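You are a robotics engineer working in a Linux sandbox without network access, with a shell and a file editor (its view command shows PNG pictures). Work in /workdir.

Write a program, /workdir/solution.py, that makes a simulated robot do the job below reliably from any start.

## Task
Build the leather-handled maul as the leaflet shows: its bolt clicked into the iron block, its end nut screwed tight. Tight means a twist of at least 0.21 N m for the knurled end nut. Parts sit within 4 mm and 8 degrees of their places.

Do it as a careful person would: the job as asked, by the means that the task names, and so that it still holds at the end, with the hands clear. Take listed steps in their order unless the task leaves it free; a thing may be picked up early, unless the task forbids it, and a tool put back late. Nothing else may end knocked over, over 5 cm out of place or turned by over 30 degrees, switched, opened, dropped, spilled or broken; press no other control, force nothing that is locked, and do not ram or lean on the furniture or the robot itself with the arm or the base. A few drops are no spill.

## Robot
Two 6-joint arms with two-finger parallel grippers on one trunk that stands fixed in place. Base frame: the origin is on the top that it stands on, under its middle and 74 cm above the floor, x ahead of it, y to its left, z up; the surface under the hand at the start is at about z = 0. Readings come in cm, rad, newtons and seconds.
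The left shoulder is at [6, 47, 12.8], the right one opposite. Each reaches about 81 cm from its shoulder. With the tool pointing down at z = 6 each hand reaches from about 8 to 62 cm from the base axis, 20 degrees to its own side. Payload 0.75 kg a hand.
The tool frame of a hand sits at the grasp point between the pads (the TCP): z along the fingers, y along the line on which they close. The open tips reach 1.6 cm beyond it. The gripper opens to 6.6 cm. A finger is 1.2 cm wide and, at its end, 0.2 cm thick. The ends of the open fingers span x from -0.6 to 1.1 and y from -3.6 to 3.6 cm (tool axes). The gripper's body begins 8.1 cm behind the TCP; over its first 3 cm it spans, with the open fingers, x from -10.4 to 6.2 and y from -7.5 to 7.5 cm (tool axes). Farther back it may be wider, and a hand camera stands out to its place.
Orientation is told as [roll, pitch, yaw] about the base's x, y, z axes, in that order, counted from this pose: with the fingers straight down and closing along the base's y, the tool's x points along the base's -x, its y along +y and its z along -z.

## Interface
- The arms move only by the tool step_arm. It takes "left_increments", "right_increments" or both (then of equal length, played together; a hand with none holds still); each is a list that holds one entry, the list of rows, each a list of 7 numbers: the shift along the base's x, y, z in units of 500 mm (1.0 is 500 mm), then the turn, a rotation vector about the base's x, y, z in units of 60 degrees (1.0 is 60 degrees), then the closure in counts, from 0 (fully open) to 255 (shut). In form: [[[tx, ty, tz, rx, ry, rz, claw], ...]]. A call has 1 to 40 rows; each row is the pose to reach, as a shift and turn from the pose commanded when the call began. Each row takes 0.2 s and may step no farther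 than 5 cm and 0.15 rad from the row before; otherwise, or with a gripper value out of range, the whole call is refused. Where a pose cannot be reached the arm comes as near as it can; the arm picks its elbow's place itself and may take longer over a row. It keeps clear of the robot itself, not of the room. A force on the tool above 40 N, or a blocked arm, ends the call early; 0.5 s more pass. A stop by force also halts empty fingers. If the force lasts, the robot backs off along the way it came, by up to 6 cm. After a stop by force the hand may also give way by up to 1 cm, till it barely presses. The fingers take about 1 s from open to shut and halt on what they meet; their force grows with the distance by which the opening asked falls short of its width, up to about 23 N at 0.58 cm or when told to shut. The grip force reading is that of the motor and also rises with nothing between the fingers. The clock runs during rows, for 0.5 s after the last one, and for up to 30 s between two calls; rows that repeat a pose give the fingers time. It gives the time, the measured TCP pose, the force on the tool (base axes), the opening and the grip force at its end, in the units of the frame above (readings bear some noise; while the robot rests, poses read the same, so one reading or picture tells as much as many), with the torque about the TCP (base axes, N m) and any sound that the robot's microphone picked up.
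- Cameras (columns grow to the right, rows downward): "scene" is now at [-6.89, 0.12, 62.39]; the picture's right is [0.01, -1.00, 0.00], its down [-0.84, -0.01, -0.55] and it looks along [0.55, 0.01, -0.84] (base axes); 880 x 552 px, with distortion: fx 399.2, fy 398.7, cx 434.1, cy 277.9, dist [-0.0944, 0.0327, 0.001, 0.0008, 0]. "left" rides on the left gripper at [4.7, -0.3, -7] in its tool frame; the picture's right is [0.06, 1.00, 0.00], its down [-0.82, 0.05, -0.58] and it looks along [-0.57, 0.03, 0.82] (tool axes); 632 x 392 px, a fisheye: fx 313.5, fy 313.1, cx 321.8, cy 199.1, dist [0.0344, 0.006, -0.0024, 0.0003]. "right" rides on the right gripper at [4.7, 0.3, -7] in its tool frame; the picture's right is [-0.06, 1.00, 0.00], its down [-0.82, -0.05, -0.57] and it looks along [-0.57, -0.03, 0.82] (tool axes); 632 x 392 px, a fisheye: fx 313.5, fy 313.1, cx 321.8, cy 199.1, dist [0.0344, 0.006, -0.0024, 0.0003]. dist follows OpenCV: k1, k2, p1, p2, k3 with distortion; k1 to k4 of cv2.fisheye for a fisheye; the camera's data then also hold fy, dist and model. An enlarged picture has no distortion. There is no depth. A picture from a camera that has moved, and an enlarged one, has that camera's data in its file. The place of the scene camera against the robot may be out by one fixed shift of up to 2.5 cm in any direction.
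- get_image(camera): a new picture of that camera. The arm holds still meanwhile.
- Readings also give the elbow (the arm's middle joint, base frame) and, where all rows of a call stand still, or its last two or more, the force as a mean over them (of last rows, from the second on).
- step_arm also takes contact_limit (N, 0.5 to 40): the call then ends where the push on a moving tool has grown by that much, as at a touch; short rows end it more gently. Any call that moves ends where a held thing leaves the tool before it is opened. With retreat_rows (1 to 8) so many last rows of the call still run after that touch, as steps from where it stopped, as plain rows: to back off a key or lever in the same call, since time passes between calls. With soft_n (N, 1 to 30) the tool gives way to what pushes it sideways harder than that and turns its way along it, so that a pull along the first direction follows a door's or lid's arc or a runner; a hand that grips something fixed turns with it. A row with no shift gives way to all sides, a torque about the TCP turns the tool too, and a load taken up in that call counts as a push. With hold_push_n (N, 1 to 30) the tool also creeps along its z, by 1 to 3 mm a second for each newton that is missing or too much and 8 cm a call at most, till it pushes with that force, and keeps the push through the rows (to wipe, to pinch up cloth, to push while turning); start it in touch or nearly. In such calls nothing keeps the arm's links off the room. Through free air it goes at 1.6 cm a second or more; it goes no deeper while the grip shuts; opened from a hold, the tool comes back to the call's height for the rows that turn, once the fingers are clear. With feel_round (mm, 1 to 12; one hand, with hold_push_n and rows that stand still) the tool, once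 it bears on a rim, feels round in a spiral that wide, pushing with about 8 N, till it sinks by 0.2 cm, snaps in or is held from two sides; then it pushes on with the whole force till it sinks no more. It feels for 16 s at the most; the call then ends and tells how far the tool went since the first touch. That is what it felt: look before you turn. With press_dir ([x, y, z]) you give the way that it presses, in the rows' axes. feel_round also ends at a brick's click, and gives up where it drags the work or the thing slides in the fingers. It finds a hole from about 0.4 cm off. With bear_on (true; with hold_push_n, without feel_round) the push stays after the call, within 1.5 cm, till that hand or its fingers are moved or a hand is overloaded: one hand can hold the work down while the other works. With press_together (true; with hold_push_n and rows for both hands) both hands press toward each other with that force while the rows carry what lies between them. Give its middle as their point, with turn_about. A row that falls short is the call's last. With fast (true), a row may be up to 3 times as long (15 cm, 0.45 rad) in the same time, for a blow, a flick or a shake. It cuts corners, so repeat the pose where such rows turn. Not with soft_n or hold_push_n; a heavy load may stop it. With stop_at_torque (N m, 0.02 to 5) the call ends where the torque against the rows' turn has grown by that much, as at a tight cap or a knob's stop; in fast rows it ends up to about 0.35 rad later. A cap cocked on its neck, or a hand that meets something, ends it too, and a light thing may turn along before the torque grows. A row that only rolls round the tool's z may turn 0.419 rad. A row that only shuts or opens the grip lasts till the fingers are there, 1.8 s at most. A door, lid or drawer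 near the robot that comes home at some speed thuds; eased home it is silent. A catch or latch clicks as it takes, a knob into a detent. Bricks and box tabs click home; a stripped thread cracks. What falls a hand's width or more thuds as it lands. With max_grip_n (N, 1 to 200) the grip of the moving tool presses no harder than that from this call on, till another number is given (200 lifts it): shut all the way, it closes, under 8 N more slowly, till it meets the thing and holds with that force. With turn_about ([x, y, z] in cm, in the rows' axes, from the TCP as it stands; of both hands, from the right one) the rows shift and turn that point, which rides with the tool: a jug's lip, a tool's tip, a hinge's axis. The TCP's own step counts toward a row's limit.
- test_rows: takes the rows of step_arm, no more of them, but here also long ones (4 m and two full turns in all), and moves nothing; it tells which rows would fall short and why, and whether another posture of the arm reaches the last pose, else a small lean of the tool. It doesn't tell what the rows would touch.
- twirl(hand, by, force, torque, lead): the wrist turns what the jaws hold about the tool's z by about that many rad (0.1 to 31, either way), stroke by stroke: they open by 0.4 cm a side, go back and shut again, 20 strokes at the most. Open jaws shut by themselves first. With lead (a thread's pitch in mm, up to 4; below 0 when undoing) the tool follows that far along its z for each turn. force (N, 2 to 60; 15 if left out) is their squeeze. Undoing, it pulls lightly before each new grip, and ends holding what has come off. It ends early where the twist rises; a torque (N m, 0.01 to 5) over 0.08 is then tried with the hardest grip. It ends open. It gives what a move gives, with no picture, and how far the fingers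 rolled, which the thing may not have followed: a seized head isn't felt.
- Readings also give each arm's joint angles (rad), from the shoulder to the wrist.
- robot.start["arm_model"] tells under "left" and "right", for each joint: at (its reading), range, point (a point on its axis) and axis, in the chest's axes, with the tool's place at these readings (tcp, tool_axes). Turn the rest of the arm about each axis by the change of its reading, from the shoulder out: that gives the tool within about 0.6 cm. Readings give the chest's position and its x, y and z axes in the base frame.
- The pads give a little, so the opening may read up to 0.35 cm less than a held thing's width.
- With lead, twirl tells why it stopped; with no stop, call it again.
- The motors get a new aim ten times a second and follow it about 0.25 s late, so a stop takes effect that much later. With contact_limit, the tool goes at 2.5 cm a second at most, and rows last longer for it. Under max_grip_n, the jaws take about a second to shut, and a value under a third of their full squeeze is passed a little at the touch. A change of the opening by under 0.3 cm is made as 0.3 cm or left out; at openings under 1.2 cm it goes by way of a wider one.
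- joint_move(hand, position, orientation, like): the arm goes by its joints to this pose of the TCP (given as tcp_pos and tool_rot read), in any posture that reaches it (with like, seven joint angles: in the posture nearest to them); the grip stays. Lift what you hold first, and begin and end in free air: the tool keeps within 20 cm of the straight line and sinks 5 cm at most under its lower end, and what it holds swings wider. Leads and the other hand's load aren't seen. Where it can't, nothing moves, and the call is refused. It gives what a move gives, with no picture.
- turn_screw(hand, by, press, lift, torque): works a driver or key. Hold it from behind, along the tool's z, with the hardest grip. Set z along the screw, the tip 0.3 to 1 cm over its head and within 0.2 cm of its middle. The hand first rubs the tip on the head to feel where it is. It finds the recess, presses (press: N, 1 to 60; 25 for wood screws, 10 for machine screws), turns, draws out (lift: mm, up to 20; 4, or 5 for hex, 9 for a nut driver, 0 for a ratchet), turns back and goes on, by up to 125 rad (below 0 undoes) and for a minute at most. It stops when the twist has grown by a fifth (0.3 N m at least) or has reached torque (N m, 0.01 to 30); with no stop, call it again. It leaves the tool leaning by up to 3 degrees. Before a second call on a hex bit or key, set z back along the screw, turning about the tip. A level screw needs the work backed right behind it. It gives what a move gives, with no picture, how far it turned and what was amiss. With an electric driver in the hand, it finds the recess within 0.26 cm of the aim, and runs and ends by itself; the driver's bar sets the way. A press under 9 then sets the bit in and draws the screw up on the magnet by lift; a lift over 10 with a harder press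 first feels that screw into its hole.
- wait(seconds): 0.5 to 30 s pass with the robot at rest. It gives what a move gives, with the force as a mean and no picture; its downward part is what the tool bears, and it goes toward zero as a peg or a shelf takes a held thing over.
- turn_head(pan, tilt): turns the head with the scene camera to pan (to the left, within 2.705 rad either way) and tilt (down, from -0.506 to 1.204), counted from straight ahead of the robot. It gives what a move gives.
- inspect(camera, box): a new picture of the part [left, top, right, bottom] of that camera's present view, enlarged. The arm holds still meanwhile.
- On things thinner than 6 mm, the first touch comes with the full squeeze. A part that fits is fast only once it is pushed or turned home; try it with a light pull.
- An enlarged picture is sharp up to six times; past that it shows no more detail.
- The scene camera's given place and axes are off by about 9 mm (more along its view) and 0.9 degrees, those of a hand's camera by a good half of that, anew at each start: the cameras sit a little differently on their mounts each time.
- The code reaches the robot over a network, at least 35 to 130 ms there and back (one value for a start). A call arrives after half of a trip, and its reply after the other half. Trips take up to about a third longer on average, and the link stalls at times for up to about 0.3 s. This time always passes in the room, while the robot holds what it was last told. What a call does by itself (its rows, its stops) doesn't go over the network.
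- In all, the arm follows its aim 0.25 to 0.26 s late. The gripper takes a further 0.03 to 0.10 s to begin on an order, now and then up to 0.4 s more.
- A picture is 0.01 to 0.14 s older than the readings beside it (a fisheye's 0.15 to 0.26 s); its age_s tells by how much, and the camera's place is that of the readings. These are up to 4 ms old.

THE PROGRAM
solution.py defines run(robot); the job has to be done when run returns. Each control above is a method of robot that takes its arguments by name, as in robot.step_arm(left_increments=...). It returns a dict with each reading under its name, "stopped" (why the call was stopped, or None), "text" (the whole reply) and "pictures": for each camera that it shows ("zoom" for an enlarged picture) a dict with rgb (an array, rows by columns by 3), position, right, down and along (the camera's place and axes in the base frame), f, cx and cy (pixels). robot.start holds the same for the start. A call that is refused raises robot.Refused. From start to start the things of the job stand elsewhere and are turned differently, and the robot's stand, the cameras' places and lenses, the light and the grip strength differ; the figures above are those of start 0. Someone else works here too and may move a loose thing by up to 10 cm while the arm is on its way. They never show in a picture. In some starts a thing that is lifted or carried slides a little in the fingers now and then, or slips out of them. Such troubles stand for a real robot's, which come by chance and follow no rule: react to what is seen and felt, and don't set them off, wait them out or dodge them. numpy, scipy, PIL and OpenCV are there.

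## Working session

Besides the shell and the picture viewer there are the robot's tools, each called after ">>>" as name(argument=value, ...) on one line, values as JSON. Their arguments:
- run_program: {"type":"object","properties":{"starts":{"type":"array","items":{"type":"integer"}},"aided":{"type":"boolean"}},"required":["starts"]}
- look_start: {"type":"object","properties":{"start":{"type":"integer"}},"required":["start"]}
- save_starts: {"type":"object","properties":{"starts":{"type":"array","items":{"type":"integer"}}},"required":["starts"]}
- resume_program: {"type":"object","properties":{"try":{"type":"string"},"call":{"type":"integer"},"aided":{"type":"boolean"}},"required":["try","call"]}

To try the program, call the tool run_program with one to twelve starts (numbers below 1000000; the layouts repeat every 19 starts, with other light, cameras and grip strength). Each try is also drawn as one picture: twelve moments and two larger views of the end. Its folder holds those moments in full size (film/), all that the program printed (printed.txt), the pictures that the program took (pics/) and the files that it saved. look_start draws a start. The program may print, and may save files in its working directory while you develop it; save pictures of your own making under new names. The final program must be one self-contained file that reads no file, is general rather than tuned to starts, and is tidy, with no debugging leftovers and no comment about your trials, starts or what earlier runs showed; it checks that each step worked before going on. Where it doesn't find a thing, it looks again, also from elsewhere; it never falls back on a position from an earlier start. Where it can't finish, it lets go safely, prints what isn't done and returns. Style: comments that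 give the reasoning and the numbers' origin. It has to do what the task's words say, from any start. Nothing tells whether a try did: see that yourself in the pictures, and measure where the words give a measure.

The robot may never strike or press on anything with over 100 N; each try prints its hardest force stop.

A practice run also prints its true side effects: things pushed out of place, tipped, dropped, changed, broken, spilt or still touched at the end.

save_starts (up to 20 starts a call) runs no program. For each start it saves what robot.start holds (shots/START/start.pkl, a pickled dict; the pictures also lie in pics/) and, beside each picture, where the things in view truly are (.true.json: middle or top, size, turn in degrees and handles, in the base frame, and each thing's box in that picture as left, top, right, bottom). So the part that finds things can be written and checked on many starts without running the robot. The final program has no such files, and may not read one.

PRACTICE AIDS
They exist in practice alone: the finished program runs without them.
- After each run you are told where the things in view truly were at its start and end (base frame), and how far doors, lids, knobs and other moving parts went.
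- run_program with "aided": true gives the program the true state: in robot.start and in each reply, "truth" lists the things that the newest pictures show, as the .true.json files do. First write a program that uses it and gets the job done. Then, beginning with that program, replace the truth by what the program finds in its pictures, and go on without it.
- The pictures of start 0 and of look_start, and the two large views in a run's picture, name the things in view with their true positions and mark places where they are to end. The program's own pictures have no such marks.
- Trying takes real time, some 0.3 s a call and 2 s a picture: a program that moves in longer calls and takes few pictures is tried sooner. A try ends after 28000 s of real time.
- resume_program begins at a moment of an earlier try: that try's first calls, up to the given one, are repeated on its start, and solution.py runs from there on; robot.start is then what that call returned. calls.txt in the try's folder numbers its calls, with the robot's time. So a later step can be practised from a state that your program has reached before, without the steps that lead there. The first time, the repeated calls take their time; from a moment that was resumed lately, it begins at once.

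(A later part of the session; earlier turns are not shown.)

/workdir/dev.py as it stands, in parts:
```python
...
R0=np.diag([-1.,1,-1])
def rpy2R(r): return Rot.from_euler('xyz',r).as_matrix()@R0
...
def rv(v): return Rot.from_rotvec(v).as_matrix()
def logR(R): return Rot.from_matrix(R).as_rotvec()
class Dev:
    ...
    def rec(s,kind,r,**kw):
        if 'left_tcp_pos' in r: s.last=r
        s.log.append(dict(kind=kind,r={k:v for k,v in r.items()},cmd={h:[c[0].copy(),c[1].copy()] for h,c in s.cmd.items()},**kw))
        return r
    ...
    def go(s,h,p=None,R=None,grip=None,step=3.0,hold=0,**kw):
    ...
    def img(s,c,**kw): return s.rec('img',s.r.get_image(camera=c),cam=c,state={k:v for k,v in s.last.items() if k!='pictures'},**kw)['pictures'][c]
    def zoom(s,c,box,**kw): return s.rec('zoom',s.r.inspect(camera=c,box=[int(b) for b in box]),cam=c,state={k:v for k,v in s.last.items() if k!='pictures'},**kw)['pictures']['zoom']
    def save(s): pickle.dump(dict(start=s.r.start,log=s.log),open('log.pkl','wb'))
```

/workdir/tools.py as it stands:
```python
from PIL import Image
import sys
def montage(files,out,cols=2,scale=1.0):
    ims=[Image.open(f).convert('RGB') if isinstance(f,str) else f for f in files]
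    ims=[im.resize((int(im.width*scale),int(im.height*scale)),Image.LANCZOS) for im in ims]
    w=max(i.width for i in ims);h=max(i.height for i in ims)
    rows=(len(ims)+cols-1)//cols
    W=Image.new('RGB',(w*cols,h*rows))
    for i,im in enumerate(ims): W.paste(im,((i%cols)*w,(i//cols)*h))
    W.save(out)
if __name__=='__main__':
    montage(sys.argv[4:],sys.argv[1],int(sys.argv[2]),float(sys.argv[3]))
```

```bash
cd /workdir; ls runs/*; cat $(ls -d runs/* | tail -1)/printed.txt | sed 's/  */ /g'
```

```text
runs/002_start1:
pics

runs/003_start0:
calls.txt
film
film.png
pics
printed.txt
solution.py

runs/004_start0:
calls.txt
film
film.png
log.pkl
pics
printed.txt
solution.py
at left t 3.7 cmd [32. -2. 28.] err [ 0.23 6.33 -1.81] rerr [ 1.01 0.73 21.54] q [1.018, 0.759, 0.0, 0.264, 0.007, 2.143, 0.497] F [-2.1, 3.2, -1.8] gap 6.6
wait left t 5.3 cmd [32. -2. 28.] err [ 0.27 6.27 -1.48] rerr [ 0.38 0.44 21.54] q [1.018, 0.763, 0.0, 0.243, 0.007, 2.147, 0.497] F [-0.9, 2.0, 0.3] gap 6.6
wait left t 7.0 cmd [32. -2. 28.] err [ 0.27 6.26 -1.47] rerr [ 0.25 0.47 21.54] q [1.018, 0.763, 0.0, 0.241, 0.007, 2.147, 0.497] F [-1.2, 2.1, -0.3] gap 6.6
wait left t 8.6 cmd [32. -2. 28.] err [ 0.27 6.25 -1.46] rerr [ 0.25 0.47 21.54] q [1.018, 0.763, 0.0, 0.241, 0.007, 2.147, 0.497] F [-1.4, 1.0, -0.4] gap 6.6
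ax0+1 left t 9.4 cmd [32.1 -2. 28. ] err [ 0.24 6.16 -1.61] rerr [ 0.3 0.43 21.49] q [1.018, 0.778, 0.0, 0.215, 0.007, 2.155, 0.496] F [0.6, 0.1, 0.6] gap 6.6
ax0+1 left t 10.2 cmd [32.2 -2. 28. ] err [ 0.22 6.05 -2.19] rerr [ 0.93 0.72 21.48] q [1.018, 0.794, 0.0, 0.206, 0.007, 2.161, 0.496] F [0.6, -1.3, -1.4] gap 6.6
ax0+1 left t 11.1 cmd [32.3 -2. 28. ] err [ 0.21 6.08 -2.4 ] rerr [ 1.25 0.83 21.48] q [1.016, 0.799, 0.0, 0.204, 0.007, 2.164, 0.492] F [1.0, -0.9, -1.9] gap 6.6
ax0+1 left t 11.9 cmd [32.4 -2. 28. ] err [ 0.21 6.13 -2.4 ] rerr [ 1.25 0.83 21.48] q [1.014, 0.799, 0.0, 0.204, 0.007, 2.164, 0.49] F [0.6, -1.3, -1.3] gap 6.6
ax0+1 left t 12.8 cmd [32.5 -2. 28. ] err [ 0.21 6.05 -2.61] rerr [ 1.28 0.87 21.48] q [1.012, 0.806, 0.0, 0.199, 0.007, 2.164, 0.489] F [0.7, -0.9, -2.6] gap 6.6
ax0+1 left t 13.7 cmd [32.6 -2. 28. ] err [ 0.23 6.08 -2.67] rerr [ 1.28 0.87 21.48] q [1.011, 0.808, 0.0, 0.197, 0.007, 2.162, 0.487] F [1.1, -2.4, -2.7] gap 6.6
ax0+1 left t 14.5 cmd [32.7 -2. 28. ] err [ 0.23 6.17 -2.64] rerr [ 1.28 0.87 21.48] q [1.007, 0.806, 0.0, 0.199, 0.007, 2.162, 0.485] F [0.6, -0.3, -2.0] gap 6.6
ax0+1 left t 15.4 cmd [32.8 -2. 28. ] err [ 0.14 6.18 -2.63] rerr [ 1.28 0.87 21.48] q [1.007, 0.806, 0.0, 0.199, 0.007, 2.162, 0.485] F [0.8, -1.5, -1.6] gap 6.6
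ax0-1 left t 16.2 cmd [32.7 -2. 28. ] err [ 0.23 6.19 -2.61] rerr [ 1.21 0.78 21.48] q [1.007, 0.806, 0.0, 0.201, 0.007, 2.162, 0.485] F [0.9, -1.2, -2.6] gap 6.6
ax0-1 left t 17.1 cmd [32.6 -2. 28. ] err [ 0.31 6.22 -2.59] rerr [ 1.28 0.87 21.48] q [1.007, 0.803, 0.0, 0.206, 0.007, 2.161, 0.485] F [0.7, -2.2, -3.1] gap 6.6
ax0-1 left t 17.9 cmd [32.5 -2. 28. ] err [ 0.32 6.32 -2.48] rerr [ 1.45 0.88 21.48] q [1.007, 0.792, 0.0, 0.22, 0.007, 2.159, 0.485] F [-0.6, 0.1, -1.7] gap 6.6
ax0-1 left t 18.7 cmd [32.4 -2. 28. ] err [ 0.41 6.32 -2.45] rerr [ 1.36 0.96 21.48] q [1.007, 0.792, 0.0, 0.218, 0.009, 2.159, 0.485] F [0.9, -1.3, -2.4] gap 6.6
ax0-1 left t 19.6 cmd [32.3 -2. 28. ] err [ 0.4 6.23 -2.44] rerr [ 0.92 0.8 21.48] q [1.011, 0.738, 0.0, 0.326, 0.007, 2.098, 0.489] F [4.8, -7.0, 1.3] gap 6.6
ax0-1 left t 20.4 cmd [32.2 -2. 28. ] err [ 0.37 6.29 -2.7 ] rerr [ 1.36 0.96 21.48] q [1.012, 0.719, 0.0, 0.372, 0.007, 2.079, 0.489] F [5.9, -9.1, 3.6] gap 6.6
ax0-1 left t 21.2 cmd [32.1 -2. 28. ] err [ 0.43 6.33 -2.67] rerr [ 1.36 0.96 21.48] q [1.012, 0.712, 0.0, 0.386, 0.007, 2.072, 0.49] F [6.8, -10.8, 4.2] gap 6.6
ax0-1 left t 22.1 cmd [32. -2. 28.] err [ 0.39 6.37 -2.33] rerr [ 1.16 0.9 21.48] q [1.014, 0.707, 0.0, 0.384, 0.007, 2.077, 0.492] F [-0.8, 2.4, -3.2] gap 6.6
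ax1+1 left t 23.0 cmd [32. -1.9 28. ] err [ 0.32 6.22 -2.58] rerr [ 1.36 0.96 21.48] q [1.016, 0.707, 0.0, 0.393, 0.007, 2.07, 0.492] F [6.7, -10.6, 4.4] gap 6.6
ax1+1 left t 23.8 cmd [32. -1.8 28. ] err [ 0.29 6.18 -2.56] rerr [ 1.36 0.96 21.48] q [1.016, 0.695, 0.0, 0.415, 0.007, 2.061, 0.492] F [5.7, -10.4, 4.6] gap 6.6
ax1+1 left t 24.7 cmd [32. -1.7 28. ] err [ 0.22 6.22 -2.56] rerr [ 1.28 0.87 21.48] q [1.016, 0.675, 0.0, 0.452, 0.007, 2.042, 0.492] F [7.7, -10.7, 5.3] gap 6.6
ax1+1 left t 25.5 cmd [32. -1.6 28. ] err [ 0.17 6.17 -2.64] rerr [ 1.36 0.96 21.48] q [1.016, 0.667, 0.0, 0.468, 0.007, 2.035, 0.492] F [7.6, -11.5, 5.2] gap 6.6
ax1+1 left t 26.3 cmd [32. -1.5 28. ] err [ 0.17 6.14 -2.51] rerr [ 1.28 0.87 21.48] q [1.014, 0.66, 0.0, 0.478, 0.009, 2.032, 0.49] F [7.5, -11.9, 6.1] gap 6.6
ax1+1 left t 27.1 cmd [32. -1.4 28. ] err [ 0.13 6.14 -2.52] rerr [ 1.36 0.96 21.48] q [1.014, 0.651, 0.0, 0.494, 0.009, 2.025, 0.49] F [6.6, -11.8, 4.8] gap 6.6
ax1+1 left t 28.0 cmd [32. -1.3 28. ] err [ 0.11 6.16 -2.53] rerr [ 1.36 0.96 21.48] q [1.014, 0.642, 0.0, 0.511, 0.009, 2.018, 0.49] F [7.6, -11.2, 5.5] gap 6.6
ax1+1 left t 28.8 cmd [32. -1.2 28. ] err [ 0.11 6.07 -2.53] rerr [ 1.36 0.96 21.48] q [1.014, 0.642, 0.0, 0.511, 0.009, 2.018, 0.49] F [6.8, -11.7, 4.8] gap 6.6
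ax1-1 left t 29.7 cmd [32. -1.3 28. ] err [ 0.11 6.18 -2.51] rerr [ 1.36 0.96 21.48] q [1.014, 0.641, 0.0, 0.511, 0.009, 2.018, 0.49] F [6.2, -11.1, 6.1] gap 6.6
ax1-1 left t 30.5 cmd [32. -1.4 28. ] err [ 0.1 6.28 -2.44] rerr [ 1.2 0.95 21.48] q [1.012, 0.639, 0.0, 0.513, 0.009, 2.016, 0.49] F [-1.4, 2.6, -3.8] gap 6.6
ax1-1 left t 31.4 cmd [32. -1.5 28. ] err [ 0.09 6.39 -2.01] rerr [ 0.73 0.67 21.48] q [1.012, 0.637, 0.0, 0.499, 0.009, 2.021, 0.49] F [-3.5, 6.6, -4.7] gap 6.6
ax1-1 left t 32.2 cmd [32. -1.6 28. ] err [ 0.09 6.49 -1.99] rerr [ 0.73 0.67 21.48] q [1.014, 0.637, 0.0, 0.499, 0.009, 2.021, 0.49] F [-2.8, 5.7, -4.0] gap 6.6
ax1-1 left t 33.0 cmd [32. -1.7 28. ] err [ 0.1 6.57 -1.57] rerr [ 0.21 0.51 21.49] q [1.014, 0.642, 0.0, 0.475, 0.009, 2.033, 0.49] F [-5.1, 8.1, -5.4] gap 6.6
ax1-1 left t 34.0 cmd [32. -1.8 28. ] err [ 0.13 6.63 -1.46] rerr [ 0.21 0.51 21.49] q [1.014, 0.653, 0.0, 0.45, 0.009, 2.046, 0.49] F [-5.3, 8.4, -5.0] gap 6.6
ax1-1 left t 34.9 cmd [32. -1.9 28. ] err [ 0.17 6.65 -1.49] rerr [ 0.21 0.51 21.49] q [1.014, 0.663, 0.0, 0.433, 0.009, 2.053, 0.49] F [-5.2, 8.5, -4.8] gap 6.6
ax1-1 left t 35.7 cmd [32. -2. 28.] err [ 0.13 6.59 -1.47] rerr [ 0.21 0.51 21.49] q [1.016, 0.675, 0.0, 0.408, 0.009, 2.065, 0.492] F [-4.4, 8.6, -5.0] gap 6.6
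ax2+1 left t 36.5 cmd [32. -2. 28.1] err [ 0.14 6.55 -1.49] rerr [ 0.33 0.56 21.49] q [1.016, 0.696, 0.0, 0.367, 0.009, 2.087, 0.492] F [-4.3, 6.8, -4.3] gap 6.6
ax2+1 left t 37.4 cmd [32. -2. 28.2] err [ 0.15 6.54 -1.55] rerr [ 0.21 0.51 21.49] q [1.016, 0.696, 0.0, 0.363, 0.009, 2.087, 0.492] F [-4.4, 8.4, -3.6] gap 6.6
ax2+1 left t 38.2 cmd [32. -2. 28.3] err [ 0.15 6.56 -1.52] rerr [ 0.25 0.47 21.37] q [1.016, 0.71, 0.0, 0.333, 0.009, 2.105, 0.492] F [-3.8, 6.5, -3.8] gap 6.6
ax2+1 left t 39.1 cmd [32. -2. 28.4] err [ 0.17 6.54 -1.5 ] rerr [ 0.13 0.42 21.37] q [1.016, 0.724, 0.0, 0.304, 0.009, 2.121, 0.492] F [-4.0, 5.1, -2.6] gap 6.6
ax2+1 left t 39.9 cmd [32. -2. 28.5] err [ 0.17 6.53 -1.6 ] rerr [ 0.13 0.42 21.49] q [1.016, 0.724, 0.0, 0.302, 0.009, 2.121, 0.494] F [-3.6, 5.4, -3.2] gap 6.6
ax2+1 left t 40.7 cmd [32. -2. 28.6] err [ 0.17 6.53 -1.69] rerr [ 0.13 0.42 21.49] q [1.016, 0.724, 0.0, 0.302, 0.009, 2.121, 0.494] F [-1.7, 3.4, -2.2] gap 6.6
ax2+1 left t 41.6 cmd [32. -2. 28.7] err [ 0.17 6.52 -1.79] rerr [ 0.13 0.42 21.49] q [1.016, 0.724, 0.0, 0.3, 0.009, 2.121, 0.494] F [-2.7, 4.9, -1.7] gap 6.6
ax2+1 left t 42.5 cmd [32. -2. 28.8] err [ 0.17 6.52 -1.89] rerr [ 0.13 0.42 21.49] q [1.016, 0.724, 0.0, 0.3, 0.009, 2.121, 0.494] F [-3.1, 3.5, -2.2] gap 6.6
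ax2-1 left t 43.3 cmd [32. -2. 28.7] err [ 0.17 6.51 -1.78] rerr [ 0.13 0.42 21.49] q [1.016, 0.724, 0.0, 0.3, 0.009, 2.121, 0.494] F [-1.6, 3.8, -1.7] gap 6.6
ax2-1 left t 44.2 cmd [32. -2. 28.6] err [ 0.19 6.42 -2.12] rerr [ 0.53 0.61 21.49] q [1.016, 0.728, 0.0, 0.309, 0.009, 2.117, 0.494] F [2.6, -4.0, 2.1] gap 6.6
ax2-1 left t 45.0 cmd [32. -2. 28.5] err [ 0.27 6.29 -2.83] rerr [ 1.36 0.96 21.48] q [1.016, 0.723, 0.0, 0.353, 0.009, 2.094, 0.494] F [5.1, -8.1, 2.3] gap 6.6
ax2-1 left t 45.9 cmd [32. -2. 28.4] err [ 0.28 6.3 -2.86] rerr [ 1.44 1.04 21.48] q [1.016, 0.716, 0.0, 0.372, 0.009, 2.084, 0.494] F [5.9, -9.4, 3.3] gap 6.6
ax2-1 left t 46.8 cmd [32. -2. 28.3] err [ 0.27 6.31 -2.79] rerr [ 1.36 0.96 21.48] q [1.016, 0.705, 0.0, 0.393, 0.009, 2.072, 0.494] F [7.9, -11.1, 4.1] gap 6.6
ax2-1 left t 47.6 cmd [32. -2. 28.2] err [ 0.26 6.32 -2.69] rerr [ 1.36 0.96 21.48] q [1.016, 0.703, 0.0, 0.396, 0.009, 2.07, 0.494] F [1.3, -1.8, -0.9] gap 6.6
ax2-1 left t 48.5 cmd [32. -2. 28.1] err [ 0.23 6.31 -2.81] rerr [ 1.36 0.96 21.48] q [1.016, 0.686, 0.0, 0.436, 0.009, 2.047, 0.494] F [7.4, -11.5, 4.9] gap 6.6
ax2-1 left t 49.3 cmd [32. -2. 28.] err [ 0.22 6.32 -2.71] rerr [ 1.36 0.96 21.48] q [1.016, 0.684, 0.0, 0.438, 0.009, 2.046, 0.494] F [2.9, -3.5, 0.4] gap 6.6
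down left t 50.1 cmd [32. -2. 27.] err [ 0.24 6.29 -2.77] rerr [ 1.36 0.96 21.48] q [1.018, 0.642, 0.0, 0.557, 0.009, 1.97, 0.494] F [7.4, -11.3, 5.1] gap 6.6
down left t 51.0 cmd [32. -2. 26.] err [ 0.25 6.32 -2.83] rerr [ 1.36 0.96 21.54] q [1.018, 0.611, 0.0, 0.648, 0.009, 1.911, 0.494] F [6.9, -11.4, 5.0] gap 6.6
down left t 51.8 cmd [32. -2. 25.] err [ 0.16 6.34 -2.72] rerr [ 1.36 0.96 21.48] q [1.018, 0.59, 0.0, 0.716, 0.009, 1.862, 0.494] F [7.2, -11.2, 4.8] gap 6.6
down left t 52.6 cmd [32. -2. 24.] err [ 0.15 6.3 -2.79] rerr [ 1.36 0.96 21.48] q [1.018, 0.576, 0.0, 0.778, 0.009, 1.817, 0.494] F [7.5, -10.3, 4.0] gap 6.6
down left t 53.5 cmd [32. -2. 23.] err [ 0.11 6.36 -2.78] rerr [ 1.36 0.96 21.48] q [1.018, 0.56, 0.0, 0.838, 0.009, 1.772, 0.494] F [6.8, -10.9, 4.0] gap 6.6
down left t 54.3 cmd [32. -2. 22.] err [ 0.05 6.43 -2.75] rerr [ 1.36 0.96 21.48] q [1.018, 0.548, 0.0, 0.89, 0.009, 1.73, 0.494] F [6.6, -10.9, 2.7] gap 6.6
down left t 55.1 cmd [32. -2. 21.] err [ 0.04 6.45 -2.78] rerr [ 1.36 0.96 21.54] q [1.018, 0.541, 0.0, 0.937, 0.009, 1.691, 0.494] F [5.6, -9.9, 1.9] gap 6.6
down left t 56.0 cmd [32. -2. 20.] err [ 0.01 6.52 -2.73] rerr [ 1.36 0.96 21.54] q [1.018, 0.536, 0.0, 0.981, 0.009, 1.655, 0.494] F [5.4, -9.3, 2.5] gap 6.6
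time: 56.0
left_tcp_pos: [32.01, 4.52, 17.27]
left_tool_rot: [0.007, 0.028, -0.524]
left_wrist_force: [5.4, -9.3, 2.5]
left_ft_torque: [0.1, 0.1, 0.01]
left_finger_gap: 6.6
left_finger_force: 0.0
left_joint angles: [1.018, 0.536, 0.0, 0.981, 0.009, 1.655, 0.494]
left_elbow: [16.71, 29.6, 35.59]
right_tcp_pos: [30.13, -30.07, 30.23]
right_tool_rot: [0.009, 0.0, -0.002]
right_wrist_force: [0.3, -0.8, -0.3]
right_ft_torque: [0.0, 0.02, -0.02]
right_finger_gap: 6.6
right_finger_force: 0.0
right_joint angles: [0.607, -0.19, 0.0, 1.531, 0.007, 1.796, 0.609]
right_elbow: [6.11, -46.89, 43.38]
left joints allow a turn about the tool's z of: [3.491, -2.443]
chest position: [-0.0, -0.0, 12.8]
chest axes: [[1.0, 0.0, 0.0], [0.0, 1.0, 0.0], [0.0, 0.0, 1.0]]
head pan, tilt: [0.014, 0.99]
```

```bash
cd /workdir; cat >> dev.py <<'EOF'
J=[0,1,3,4,5,6]
class Kin:
    def __init__(s,start,h):
        m=start['arm_model'][h]
        s.q0=np.array(m['at'])[J]; s.ax=np.array(m['axis'])[J]; s.ax/=np.linalg.norm(s.ax,axis=1)[:,None]
        c=np.array([0,0,12.8])
        s.pt=np.array(m['point'])[J]+c; s.p0=np.array(m['tcp'])+c
        u,_,vt=np.linalg.svd(np.array(m['tool_axes']).T); s.R0=u@vt
        s.rng=np.array(m['range'])[J]
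    def fk(s,q,jac=False):
        R=np.eye(3); t=np.zeros(3); A=[];P=[]
        for j in range(6):
            A.append(R@s.ax[j]); P.append(R@s.pt[j]+t)
            Rj=rv(s.ax[j]*(q[j]-s.q0[j]))
            t=t+R@(s.pt[j]-Rj@s.pt[j]); R=R@Rj
        p=R@s.p0+t
        if jac: return p,R@s.R0,np.vstack([np.cross(A,p-np.array(P)).T,np.array(A).T])
        return p,R@s.R0
    def ik(s,p,R,q):
        q=np.array(q,float)
        for i in range(60):
            p1,R1,Jm=s.fk(q,True); e=np.r_[p-p1,logR(R@R1.T)*20]; Jm[3:]*=20
            if np.abs(e).max()<1e-4: break
            dq=np.linalg.solve(Jm.T@Jm+0.5*np.eye(6),Jm.T@e); q+=dq*min(1,0.3/np.abs(dq).max())
        return q
def pose(head,tilt): return rv([0,0,head])@rv([0,-tilt,0])@R0
SH={'left':np.array([6,47,12.8]),'right':np.array([6,-47,12.8])}
def heading(h,p): d=np.array(p)-SH[h]; return np.arctan2(d[1],d[0])
EOF
cat > exp.py <<'EOF'
def run(robot):
    d=Dev(robot)
    d.go('right',[28,-25,28],R0)
    d.go('left',[28,18,30],R0)
    h='left'
    P=np.array([34,-2,25.])
    Y=pose(heading(h,P),np.radians(45))
    d.go(h,P,Y,hold=3)
    Q=np.array([29,-12,25.])
    d.go('right',Q,pose(heading('right',P),np.radians(45)),hold=3)
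    robot.turn_head(pan=0.0,tilt=0.8)
    d.img('left');d.img('right');d.img('scene')
    d.zoom('scene',[300,150,560,320])
    for i in range(2):
        d.rec('wait',robot.wait(seconds=1))
    a=heading(h,P); ax=[np.array([np.cos(a),np.sin(a),0]),np.array([-np.sin(a),np.cos(a),0]),np.array([0,0,1.])]
    for e in ax:
        for sg in (1,-1,-1,1):
            for i in range(5):
                d.go(h,d.cmd[h][0]+e*0.2*sg,hold=1)
    for i in range(12):
        d.go(h,d.cmd[h][0]+[0,0,-1.0],hold=1)
    d.img('left');d.img('right');
    for i in range(12):
        d.go(h,d.cmd[h][0]+[0,0,1.0],hold=1)
    # gripper silhouettes
    d.go('right',[25,-25,28],R0)
    d.go(h,[30,0,30],pose(-np.pi/2,np.radians(90)),hold=3)
    d.img('scene'); d.zoom('scene',[230,120,520,320])
    d.go(h,[30,0,30],rv([0,np.radians(-50),0])@pose(-np.pi/2,np.radians(90)),hold=3)
    d.img('scene'); d.zoom('scene',[230,120,520,320])
    d.go(h,[30,0,30],rv([0,np.radians(40),0])@pose(-np.pi/2,np.radians(90)),hold=3)
    d.img('scene'); d.zoom('scene',[230,120,520,320])
    d.go(h,grip=255,hold=6); d.zoom('scene',[230,120,520,320]); d.img('left')
    d.save()
EOF
cat dev.py exp.py > solution.py
```

```text
(no output)
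```

>>> run_program(starts=[0], aided=true)

```text
start 0: the program ran to its end; ended at 120 s after 110 calls; force stops 0; side effects: none; picture: runs/005_start0/film.png
truly, at the start (base frame, cm): iron block middle [37.7, -1.3, 1.8], turned 153.0 degrees; nylon maul head middle [35.6, 14.7, 3.2], turned -91.0 degrees; brass end plate middle [26.5, 29.3, 0.9], turned -91.0 degrees; brass end plate middle [26.4, 21.3, 0.9], turned -91.0 degrees; silver ferrule middle [26.3, 13.8, 1.2], turned -91.0 degrees; steel core weight middle [35.9, 21.7, 3.1], turned -91.0 degrees; tan leather grip ring middle [34.8, -16.5, 1.2], turned -90.0 degrees; black leather grip ring middle [26.3, -16.5, 1.2], turned -90.0 degrees; black leather grip ring middle [34.8, -30.5, 1.2], turned -90.0 degrees; red leather grip ring middle [34.8, -23.5, 1.2], turned -90.0 degrees; tan leather grip ring middle [26.3, -23.5, 1.2], turned -90.0 degrees; brass pommel middle [26.3, -31.0, 1.1], turned -90.0 degrees; long hex bolt middle [36.0, 29.2, 10.6], turned -91.0 degrees; knurled end nut middle [30.8, -37.0, 1.4], turned -90.0 degrees; head parts tray middle [30.9, 21.8, 0.9], turned -91.0 degrees; grip parts tray middle [30.3, -26.5, 0.7], turned -90.0 degrees
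truly, at the end (base frame, cm): iron block middle [37.7, -1.3, 1.8], turned 153.0 degrees; nylon maul head middle [35.6, 14.7, 3.2], turned -91.0 degrees; brass end plate middle [26.5, 29.3, 0.9], turned -91.0 degrees; brass end plate middle [26.4, 21.3, 0.9], turned -91.0 degrees; silver ferrule middle [26.3, 13.8, 1.2], turned -91.0 degrees; steel core weight middle [35.9, 21.7, 3.1], turned -91.0 degrees; tan leather grip ring middle [34.8, -16.5, 1.2], turned -90.0 degrees; black leather grip ring middle [26.3, -16.5, 1.2], turned -90.0 degrees; black leather grip ring middle [34.8, -30.5, 1.2], turned -90.0 degrees; red leather grip ring middle [34.8, -23.5, 1.2], turned -90.0 degrees; tan leather grip ring middle [26.3, -23.5, 1.2], turned -90.0 degrees; brass pommel middle [26.3, -31.0, 1.1], turned -90.0 degrees; long hex bolt middle [36.0, 29.2, 10.6], turned -91.0 degrees; knurled end nut middle [30.8, -37.0, 1.4], turned -90.0 degrees; grip parts tray middle [30.3, -26.5, 0.7], turned -90.0 degrees; leaflet middle [57.8, -4.4, 13.3], turned -90.0 degrees
```

```bash
cd /workdir; R=$(ls -d runs/* | tail -1); echo $R; ls $R/pics | grep png | tr '\n' ' '; cat > an1.py <<'EOF'
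from dev import *
import sys
L=pickle.load(open(sys.argv[1]+'/log.pkl','rb')); h='left'
k=Kin(L['start'],h)
np.set_printoptions(linewidth=200,suppress=True,precision=1)
for e in L['log']:
    r=e['r']
    if e['kind'] in('go','wait') and e.get('hand',h)==h:
        q=np.array(r[h+'_joint angles'])[J]; p,R=k.fk(q)
        qc=k.ik(*e['cmd'][h],q)
        print(r['time'],(np.array(r[h+'_tcp_pos'])-e['cmd'][h][0])*10,(q*1000).astype(int),np.round((qc-q)*1000).astype(int))
EOF
python3 an1.py $R | sed 's/  */ /g'
```

```text
runs/005_start0
000_left.png 000_right.png 000_scene.png 007_left.png 008_right.png 009_scene.png 010_zoom.png 100_left.png 101_right.png 119_scene.png 120_zoom.png 122_scene.png 123_zoom.png 125_scene.png 126_zoom.png 128_zoom.png 129_left.png 3.1 [ 4.5 -3.4 -1.8] [ 918 68 1251 0 1826 922] [ 4 -21 21 1 -2 -1]
6.5 [-1.2 0.5 3.1] [1047 216 1400 21 742 -17] [ 5 4 5 -21 -11 16]
13.4 [-1.1 0.5 1.4] [1047 218 1401 21 742 -17] [ 5 2 4 -21 -11 16]
15.1 [-1. 0.5 1.1] [1047 218 1401 21 742 -17] [ 5 2 4 -21 -11 16]
16.1 [-1.7 1.8 -0.7] [1047 222 1401 21 742 -17] [ 5 5 -6 -21 -8 16]
17.2 [-1.8 1.9 -2.7] [1047 230 1395 21 742 -19] [ 5 4 -10 -21 -5 18]
18.2 [-2.1 2.3 -2.4] [1047 236 1388 21 744 -19] [ 5 5 -13 -21 -4 18]
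19.2 [-1.5 2.2 -2.7] [1047 244 1377 21 745 -19] [ 5 4 -12 -21 -2 18]
20.3 [-2. 2.7 -2.5] [1047 248 1370 21 749 -19] [ 5 8 -15 -21 -2 18]
21.3 [-0.9 0.8 -2.4] [1047 248 1368 21 749 -19] [ 5 0 -3 -21 -6 18]
22.4 [-0.1 -0.3 -3.3] [1047 250 1370 21 749 -19] [ 5 -9 5 -21 -9 18]
23.4 [ 0.5 -1.5 -6.2] [1047 248 1379 21 747 -19] [ 5 -14 6 -21 -10 18]
24.4 [ 0.9 -2.3 -10.2] [1047 248 1389 21 742 -17] [ 5 -21 6 -21 -8 16]
25.5 [ 0.8 -2.3 -11.7] [1047 243 1400 21 740 -17] [ 5 -23 5 -21 -9 16]
26.5 [ 0.7 -2.3 -11.7] [1047 237 1408 21 737 -17] [ 5 -24 7 -21 -8 16]
27.5 [ 0.9 -2.7 -11.5] [1047 230 1419 21 735 -17] [ 5 -24 6 -21 -9 16]
28.6 [ 0.6 -2.2 -11.2] [1047 222 1429 23 731 -19] [ 5 -22 6 -23 -8 18]
29.6 [ 0.8 -2.4 -11.4] [1047 215 1438 23 730 -19] [ 5 -22 6 -23 -10 18]
30.6 [ 0.7 -2.4 -10.6] [1047 208 1445 23 728 -19] [ 5 -22 9 -23 -10 18]
31.7 [ -0.3 -0.5 -10.5] [1047 208 1447 23 728 -19] [ 5 -15 -3 -23 -8 18]
32.7 [ -1.3 1.1 -10.2] [1047 208 1447 23 728 -19] [ 5 -8 -12 -23 -5 18]
33.8 [-1.7 2.1 -7. ] [1047 208 1438 23 730 -19] [ 5 -2 -13 -23 -4 18]
34.8 [-2. 2.4 -2.4] [1047 208 1426 23 733 -19] [ 5 5 -11 -23 -4 18]
35.9 [-2.1 2.6 -1.7] [1047 213 1417 23 735 -19] [ 5 7 -12 -23 -4 18]
37.0 [-2.9 2. -1.7] [1045 213 1417 24 735 -24] [ 2 7 -12 -19 -4 16]
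38.0 [-3.1 1.4 -2.3] [1040 216 1415 30 735 -30] [ 2 4 -10 -20 -4 15]
39.0 [-2.6 1.3 -1.9] [1035 216 1414 35 735 -37] [ 3 4 -9 -20 -3 15]
40.0 [-2.6 1.2 -1.8] [1031 216 1414 40 735 -44] [ 2 5 -9 -20 -3 15]
41.1 [-2.1 1.5 -1.8] [1025 216 1414 45 737 -52] [ 3 5 -9 -20 -5 16]
42.1 [-0.3 2.4 -1.8] [1025 216 1414 45 737 -51] [ 8 5 -9 -25 -5 22]
43.2 [-0.3 2.2 -1.8] [1030 216 1412 40 737 -42] [ 8 4 -7 -25 -5 20]
44.2 [-0.4 2. -2. ] [1035 216 1412 35 737 -37] [ 7 4 -7 -25 -6 22]
45.2 [-0.7 2. -1.8] [1040 218 1412 30 737 -30] [ 7 2 -7 -25 -6 22]
46.3 [-0.6 2. -1.9] [1045 218 1412 24 737 -19] [ 7 2 -7 -24 -6 18]
47.3 [ 0.1 2.1 -1.9] [1049 218 1412 19 737 -14] [ 7 2 -7 -24 -6 20]
48.4 [ 0.1 2.3 -1.9] [1052 218 1410 14 737 -9] [ 9 2 -5 -24 -6 22]
49.4 [ 0.1 2.1 -1.8] [1058 218 1410 10 737 -2] [ 8 2 -5 -25 -5 22]
50.4 [ 0.2 2. -1.8] [1063 218 1410 5 737 5] [ 8 3 -5 -25 -5 22]
51.5 [-0. 2. -1.7] [1068 218 1410 0 737 14] [ 7 3 -5 -25 -5 21]
52.5 [-1.8 0.9 -1.7] [1068 220 1410 0 737 10] [ 3 1 -5 -20 -5 17]
53.5 [-2.4 0.4 -1.8] [1065 220 1408 5 737 5] [ 1 0 -3 -20 -5 15]
54.6 [-1.5 0.9 -1.6] [1058 220 1408 10 737 -3] [ 3 0 -3 -20 -6 16]
55.7 [-1.6 0.6 -1.7] [1054 220 1408 14 737 -9] [ 2 0 -3 -19 -6 15]
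56.7 [-1.5 0.7 -1.6] [1049 220 1408 19 737 -17] [ 3 0 -3 -19 -6 16]
57.7 [-1.8 1.2 -4.1] [1049 220 1408 21 740 -17] [ 3 0 -9 -21 -2 16]
58.8 [-1.7 1. -4.9] [1049 220 1403 21 747 -17] [ 3 0 -10 -21 -3 16]
59.8 [-1.6 1.2 -4.9] [1049 220 1396 21 756 -17] [ 3 -1 -9 -21 -5 16]
60.9 [-1.8 0.9 -4.7] [1049 220 1389 21 761 -17] [ 3 -1 -9 -21 -3 16]
61.9 [-1.8 1. -6.4] [1049 220 1388 21 764 -17] [ 3 -1 -14 -21 0 16]
63.0 [-1.7 1. -4.2] [1049 220 1386 21 764 -17] [ 3 -1 -6 -21 -6 16]
64.0 [-1.1 0.4 -1.5] [1049 220 1386 21 759 -17] [ 3 -1 1 -21 -8 16]
65.1 [-0.8 -0.2 0.5] [1049 222 1388 21 752 -17] [ 3 -2 5 -21 -8 16]
66.1 [-0.4 -0.4 1.5] [1049 222 1391 21 747 -17] [ 3 -2 8 -21 -9 16]
67.2 [-0.7 -0.4 1.4] [1047 222 1398 21 742 -19] [ 5 -2 7 -21 -11 18]
68.2 [-0.8 -0. 0.8] [1047 222 1407 23 735 -19] [ 5 -1 4 -23 -10 18]
69.2 [-0.6 -0.3 2.5] [1047 222 1408 23 730 -19] [ 5 -1 9 -23 -12 18]
70.3 [-0.6 0.3 0.5] [1047 222 1419 23 721 -19] [ 5 0 4 -23 -9 18]
71.3 [-0.7 0.2 1.3] [1047 222 1424 21 714 -19] [ 5 0 5 -21 -9 18]
72.4 [-1.1 0.6 -0.7] [1047 222 1436 21 705 -19] [ 5 1 -1 -21 -6 18]
73.4 [-1.3 1. -3.1] [1047 222 1436 23 707 -19] [ 5 0 -7 -23 -2 18]
74.5 [-1.5 1.4 -5.7] [1047 222 1436 23 714 -19] [ 5 0 -13 -23 -2 18]
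75.5 [-1.9 2. -7.1] [1047 222 1431 23 721 -19] [ 5 -1 -14 -23 -3 18]
76.5 [-1.3 1.4 -5.4] [1047 222 1421 23 728 -19] [ 5 -1 -10 -23 -3 18]
77.6 [-1.4 1.5 -6.3] [1047 222 1417 23 735 -19] [ 5 -2 -12 -23 -4 18]
78.6 [-0.6 0.1 1. ] [1047 222 1431 23 709 -19] [ 5 1 4 -23 -10 18]
79.7 [-1.1 1.2 0.5] [1047 222 1466 23 674 -19] [ 5 4 -2 -23 -7 18]
80.7 [-1.3 1.3 3.9] [1047 223 1491 24 642 -23] [ 5 8 0 -24 -7 22]
81.7 [-1. 0.7 3.5] [1047 230 1515 26 611 -24] [ 5 7 2 -26 -7 23]
82.8 [-1.6 1.5 3.7] [1047 234 1543 28 579 -28] [ 5 9 -2 -28 -6 27]
83.8 [-1. 1.2 4.1] [1047 243 1564 28 550 -28] [ 5 8 0 -28 -8 27]
84.9 [-1. 0.8 3.8] [1047 251 1587 30 518 -30] [ 5 8 -1 -30 -7 29]
85.9 [-1.1 1.1 3.8] [1047 260 1609 33 487 -31] [ 5 9 -2 -33 -6 30]
87.0 [-1.1 1. 3.9] [1047 271 1627 33 457 -31] [ 5 8 0 -33 -6 30]
88.0 [-0.8 0.5 4.2] [1047 283 1644 35 429 -35] [ 5 8 1 -35 -8 34]
89.0 [-0.7 0.9 3.3] [1047 295 1665 37 396 -37] [ 5 8 -2 -37 -4 36]
90.1 [-0.8 1.1 3.8] [1047 305 1681 37 368 -37] [ 5 11 -2 -37 -6 36]
91.4 [-2.8 4. -9.6] [1047 305 1681 37 393 -37] [ 5 -2 -18 -37 -1 36]
92.4 [ -2.5 3.4 -15.3] [1047 305 1662 38 424 -38] [ 5 -14 -17 -38 -3 37]
93.5 [ -2.5 2.9 -16.4] [1047 297 1641 38 456 -38] [ 5 -18 -14 -38 -5 37]
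94.5 [ -2.6 3.2 -17.7] [1047 284 1627 35 482 -35] [ 5 -15 -20 -35 -1 34]
95.6 [ -2. 2.4 -16.3] [1047 276 1600 33 515 -31] [ 5 -17 -14 -33 -4 30]
96.6 [ -1.9 2.1 -17. ] [1047 269 1580 33 546 -31] [ 5 -18 -16 -33 -4 30]
97.6 [ -1.6 1.6 -18.5] [1047 264 1559 31 574 -30] [ 5 -21 -18 -31 -1 29]
98.7 [ -1.4 1.9 -18.2] [1047 255 1534 28 606 -26] [ 5 -18 -17 -28 -2 25]
99.7 [ -1.3 1.2 -17.7] [1047 250 1506 30 637 -28] [ 5 -19 -15 -30 -2 27]
100.7 [ -1.1 0.3 -18.1] [1047 248 1478 26 668 -24] [ 5 -22 -14 -26 -1 23]
101.8 [ -0.5 0.1 -17.7] [1047 244 1449 24 702 -21] [ 5 -21 -14 -24 -3 20]
102.8 [ -0.3 -0.3 -18.1] [1047 243 1419 24 733 -21] [ 5 -23 -14 -24 -2 20]
108.5 [-1.3 -0.2 3.7] [ 841 91 1883 1972 827 -2133] [ 4 2 11 25 -10 -25]
111.7 [-1.3 0.8 -1.6] [ 836 94 1883 1941 829 -2978] [ 9 -1 11 57 -12 -53]
116.1 [1.6 0.1 2.3] [ 841 96 1890 2005 827 -1457] [ 4 -3 4 -8 -9 -3]
119.2 [1.3 0.3 0.9] [ 841 96 1892 2004 826 -1456] [ 4 -3 2 -7 -8 -4]
```

```bash
cd /workdir; P=runs/005_start0/pics; python3 tools.py tmp/a.png 2 1 $P/120_zoom.png $P/123_zoom.png $P/126_zoom.png $P/128_zoom.png $P/010_zoom.png $P/009_scene.png;  python3 tools.py tmp/b.png 2 1 $P/007_left.png $P/008_right.png $P/100_left.png $P/129_left.png
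```

```text
(no output)
```

View /workdir/tmp/a.png

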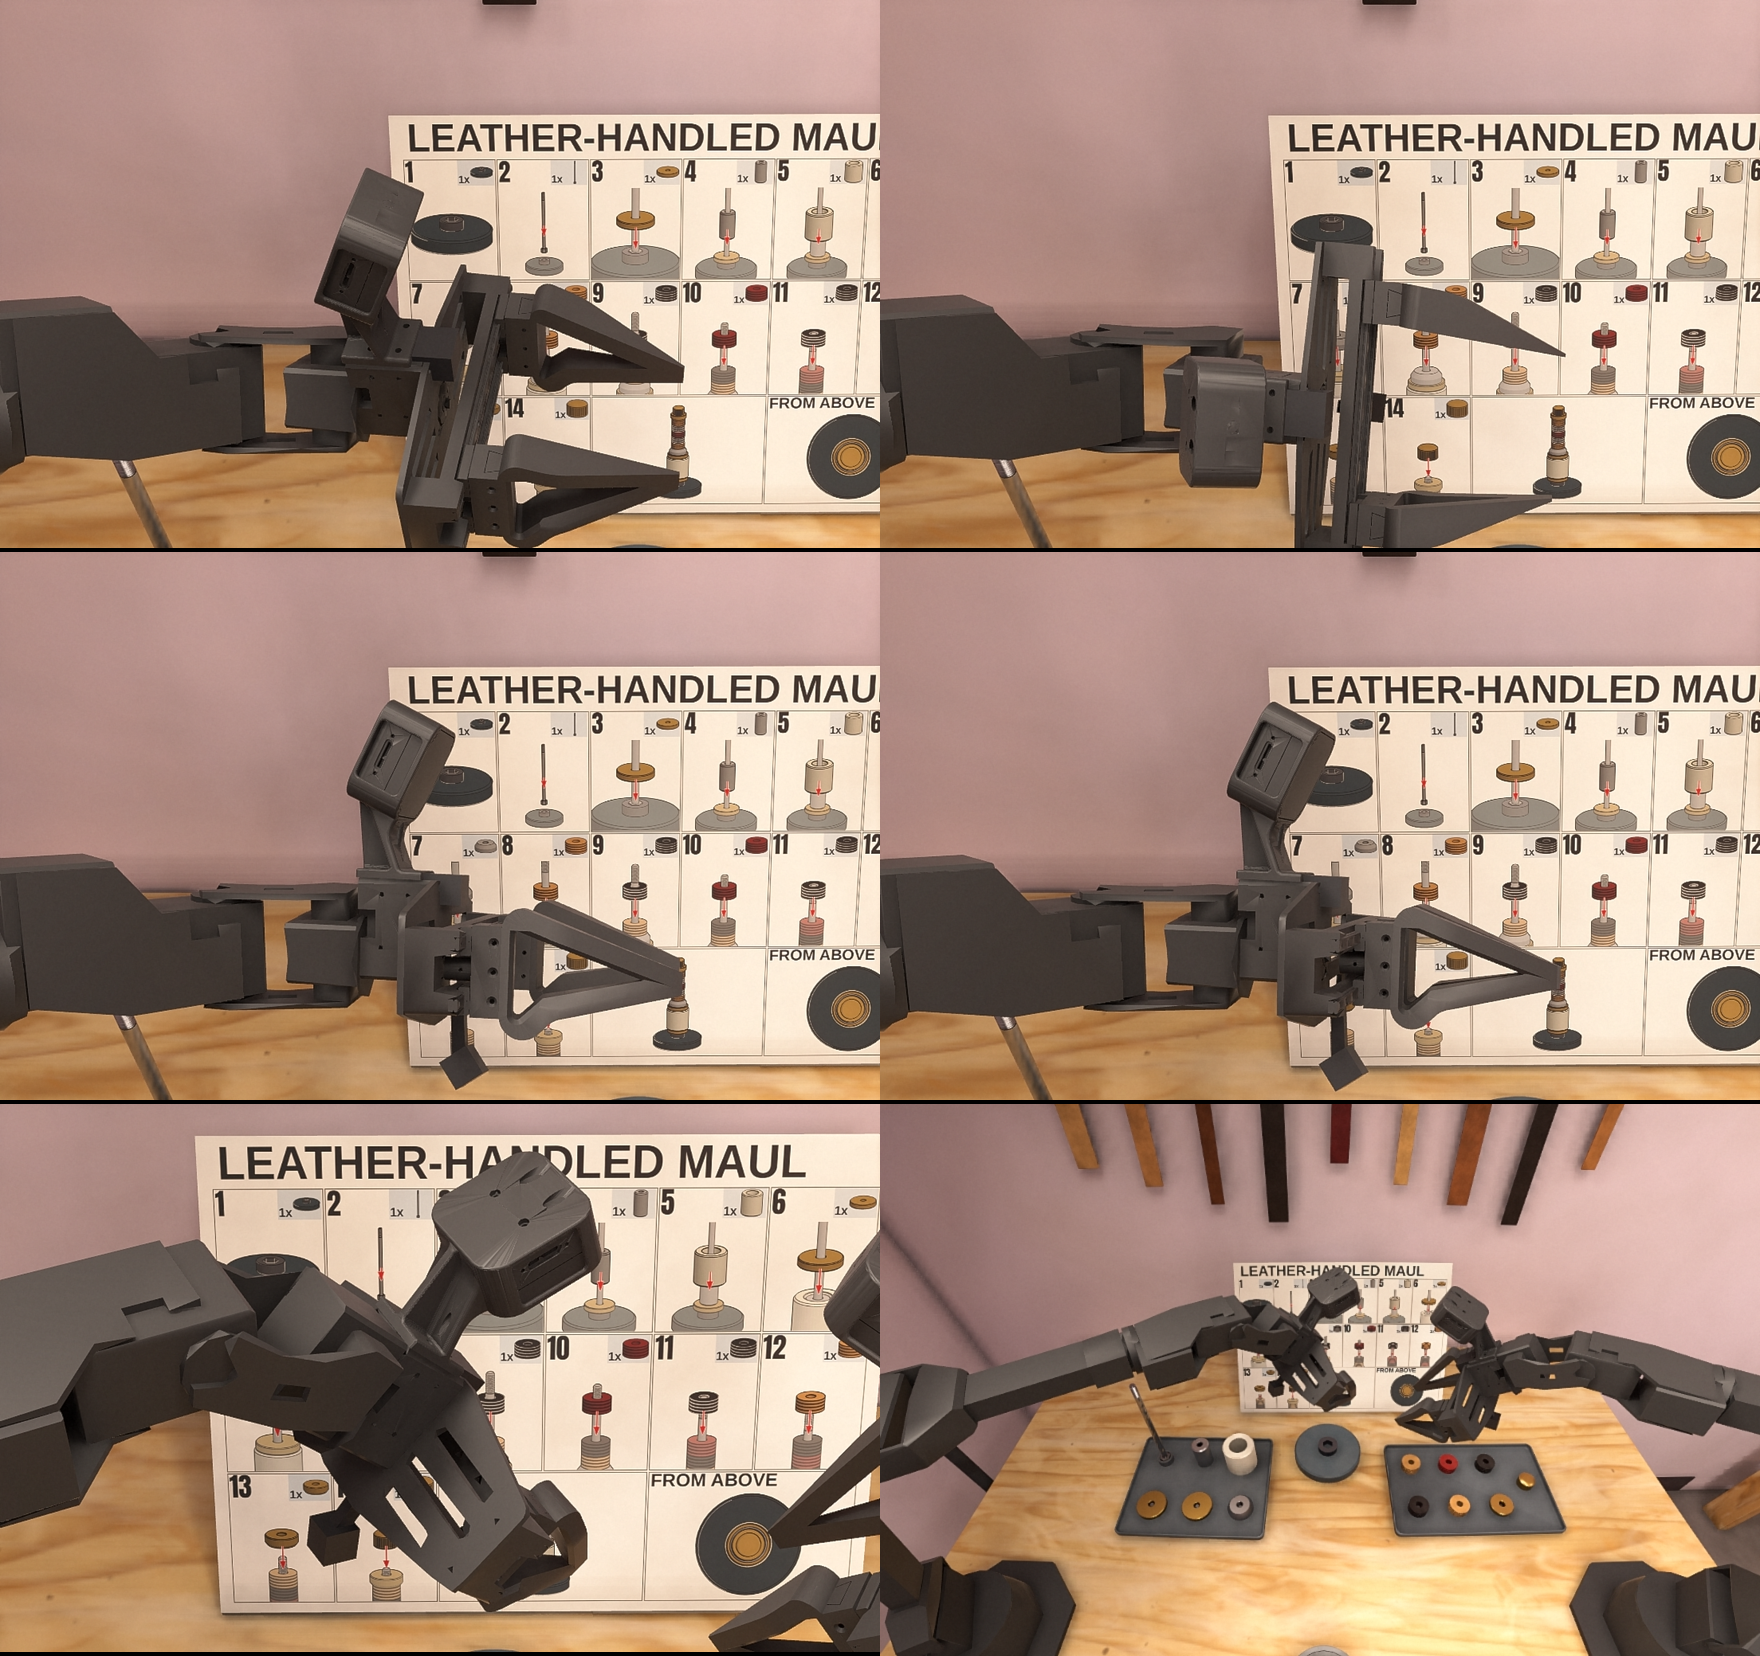

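View /workdir/tmp/b.png

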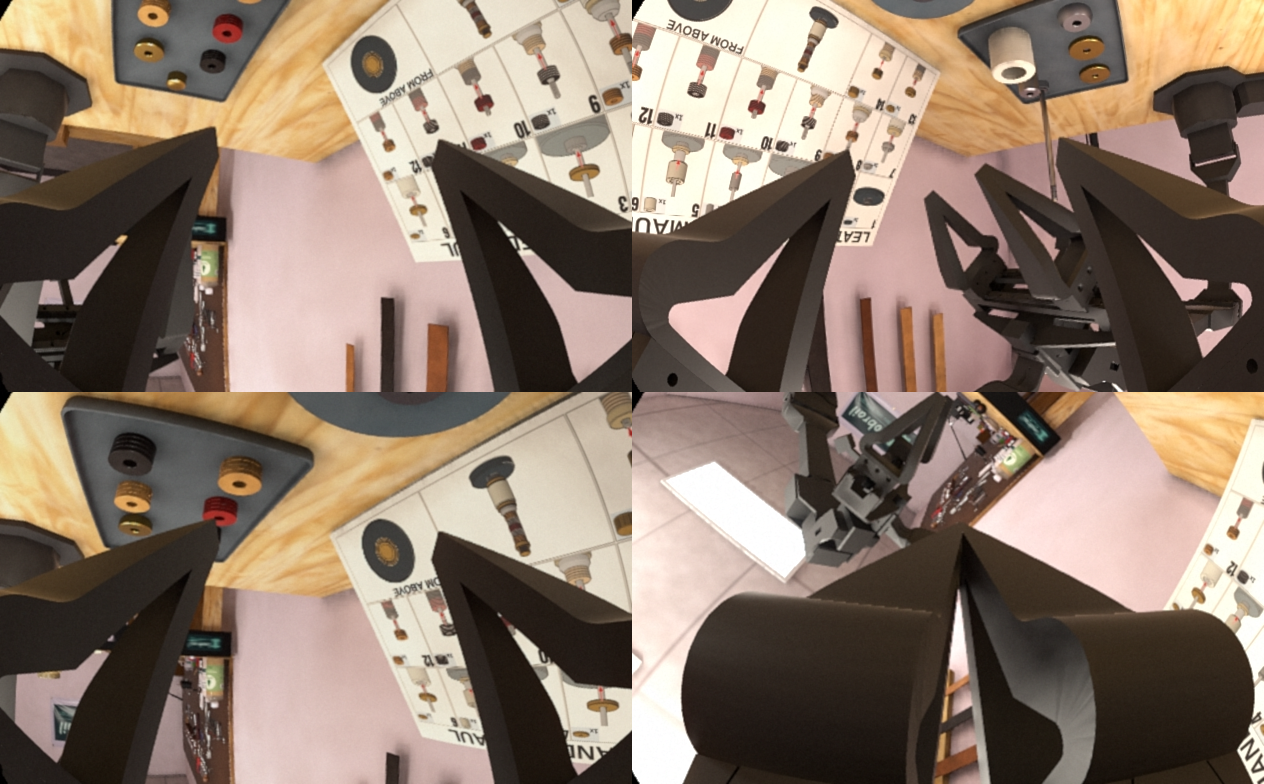

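```bash
cd /workdir
python3 -c "
from dev import *
from PIL import Image
import tools
np.set_printoptions(linewidth=200,suppress=True,precision=3)
ims=[]
for s in range(19):
    d=pickle.load(open(f'shots/{s}/start.pkl','rb'))
    h='left'
    c=d['pictures'][h]; R=rpy2R(d[h+'_tool_rot']); p=np.array(d[h+'_tcp_pos'])
    k=Kin(d,h)
    if s<8: print(s,R.T@(c['position']-p),R.T@c['along'],R.T@c['right'],c['f'],c['cx'],c['cy'],c['dist'],k.pt[0],np.linalg.norm(k.pt[2]-k.pt[1]),np.linalg.norm(k.pt[4]-k.pt[2]),np.linalg.norm(k.pt[4]-k.p0), k.p0-p)
    if s<12: ims.append(Image.fromarray(c['rgb']))
tools.montage(ims,'tmp/a.png',3,0.9)
"
```

```text
0 [ 4.822 -0.259 -7.071] [-0.574  0.034  0.818] [0.059 0.998 0.   ] 313.5 321.8 199.1 [ 0.034  0.006 -0.002  0.   ] [ 6. 47.  8.] 30.59150372243901 29.99770324541531 19.97237592275892 [-0.03  0.01  0.01]
1 [ 4.729 -0.219 -7.036] [-0.575  0.034  0.817] [0.06  0.998 0.001] 313.5 321.8 199.1 [ 0.034  0.006 -0.002  0.   ] [ 6. 47.  8.] 30.58725551598247 29.999681664977714 19.972428495303216 [ 0.    0.   -0.01]
2 [ 4.763 -0.298 -7.047] [-0.574  0.037  0.818] [ 0.061  0.998 -0.002] 313.5 321.8 199.1 [ 0.034  0.006 -0.002  0.   ] [ 6. 47.  8.] 30.586876270714534 30.006805894663298 19.972889125011434 [0.   0.02 0.  ]
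3 [ 4.64  -0.24  -7.076] [-0.574  0.036  0.818] [ 0.059  0.998 -0.002] 313.5 321.8 199.1 [ 0.034  0.006 -0.002  0.   ] [ 6. 47.  8.] 30.59308418580905 29.994409479101265 19.97188774252449 [-0.01  0.03 -0.01]
4 [ 4.772 -0.214 -7.061] [-0.574  0.034  0.818] [0.059 0.998 0.001] 313.5 321.8 199.1 [ 0.034  0.006 -0.002  0.   ] [ 6. 47.  8.] 30.589745013647956 30.00874039342538 19.9828651599314 [-0.01  0.01 -0.01]
5 [ 4.771 -0.324 -7.083] [-0.574  0.035  0.818] [ 0.059  0.998 -0.001] 313.5 321.8 199.1 [ 0.034  0.006 -0.002  0.   ] [ 6. 47.  8.] 30.584672631891944 30.002444900374364 19.97300928753602 [0.01 0.02 0.01]
6 [ 4.698 -0.323 -7.071] [-0.572  0.037  0.819] [ 0.061  0.998 -0.002] 313.5 321.8 199.1 [ 0.034  0.006 -0.002  0.   ] [ 6. 47.  8.] 30.585337990612427 30.004404676647063 19.981774195501263 [-0.01  0.01 -0.01]
7 [ 4.721 -0.328 -7.032] [-0.575  0.034  0.817] [0.06  0.998 0.001] 313.5 321.8 199.1 [ 0.034  0.006 -0.002  0.   ] [ 6. 47.  8.] 30.58971232293629 30.00758904010783 19.98213452061616 [-0.02  0.01 -0.02]
```

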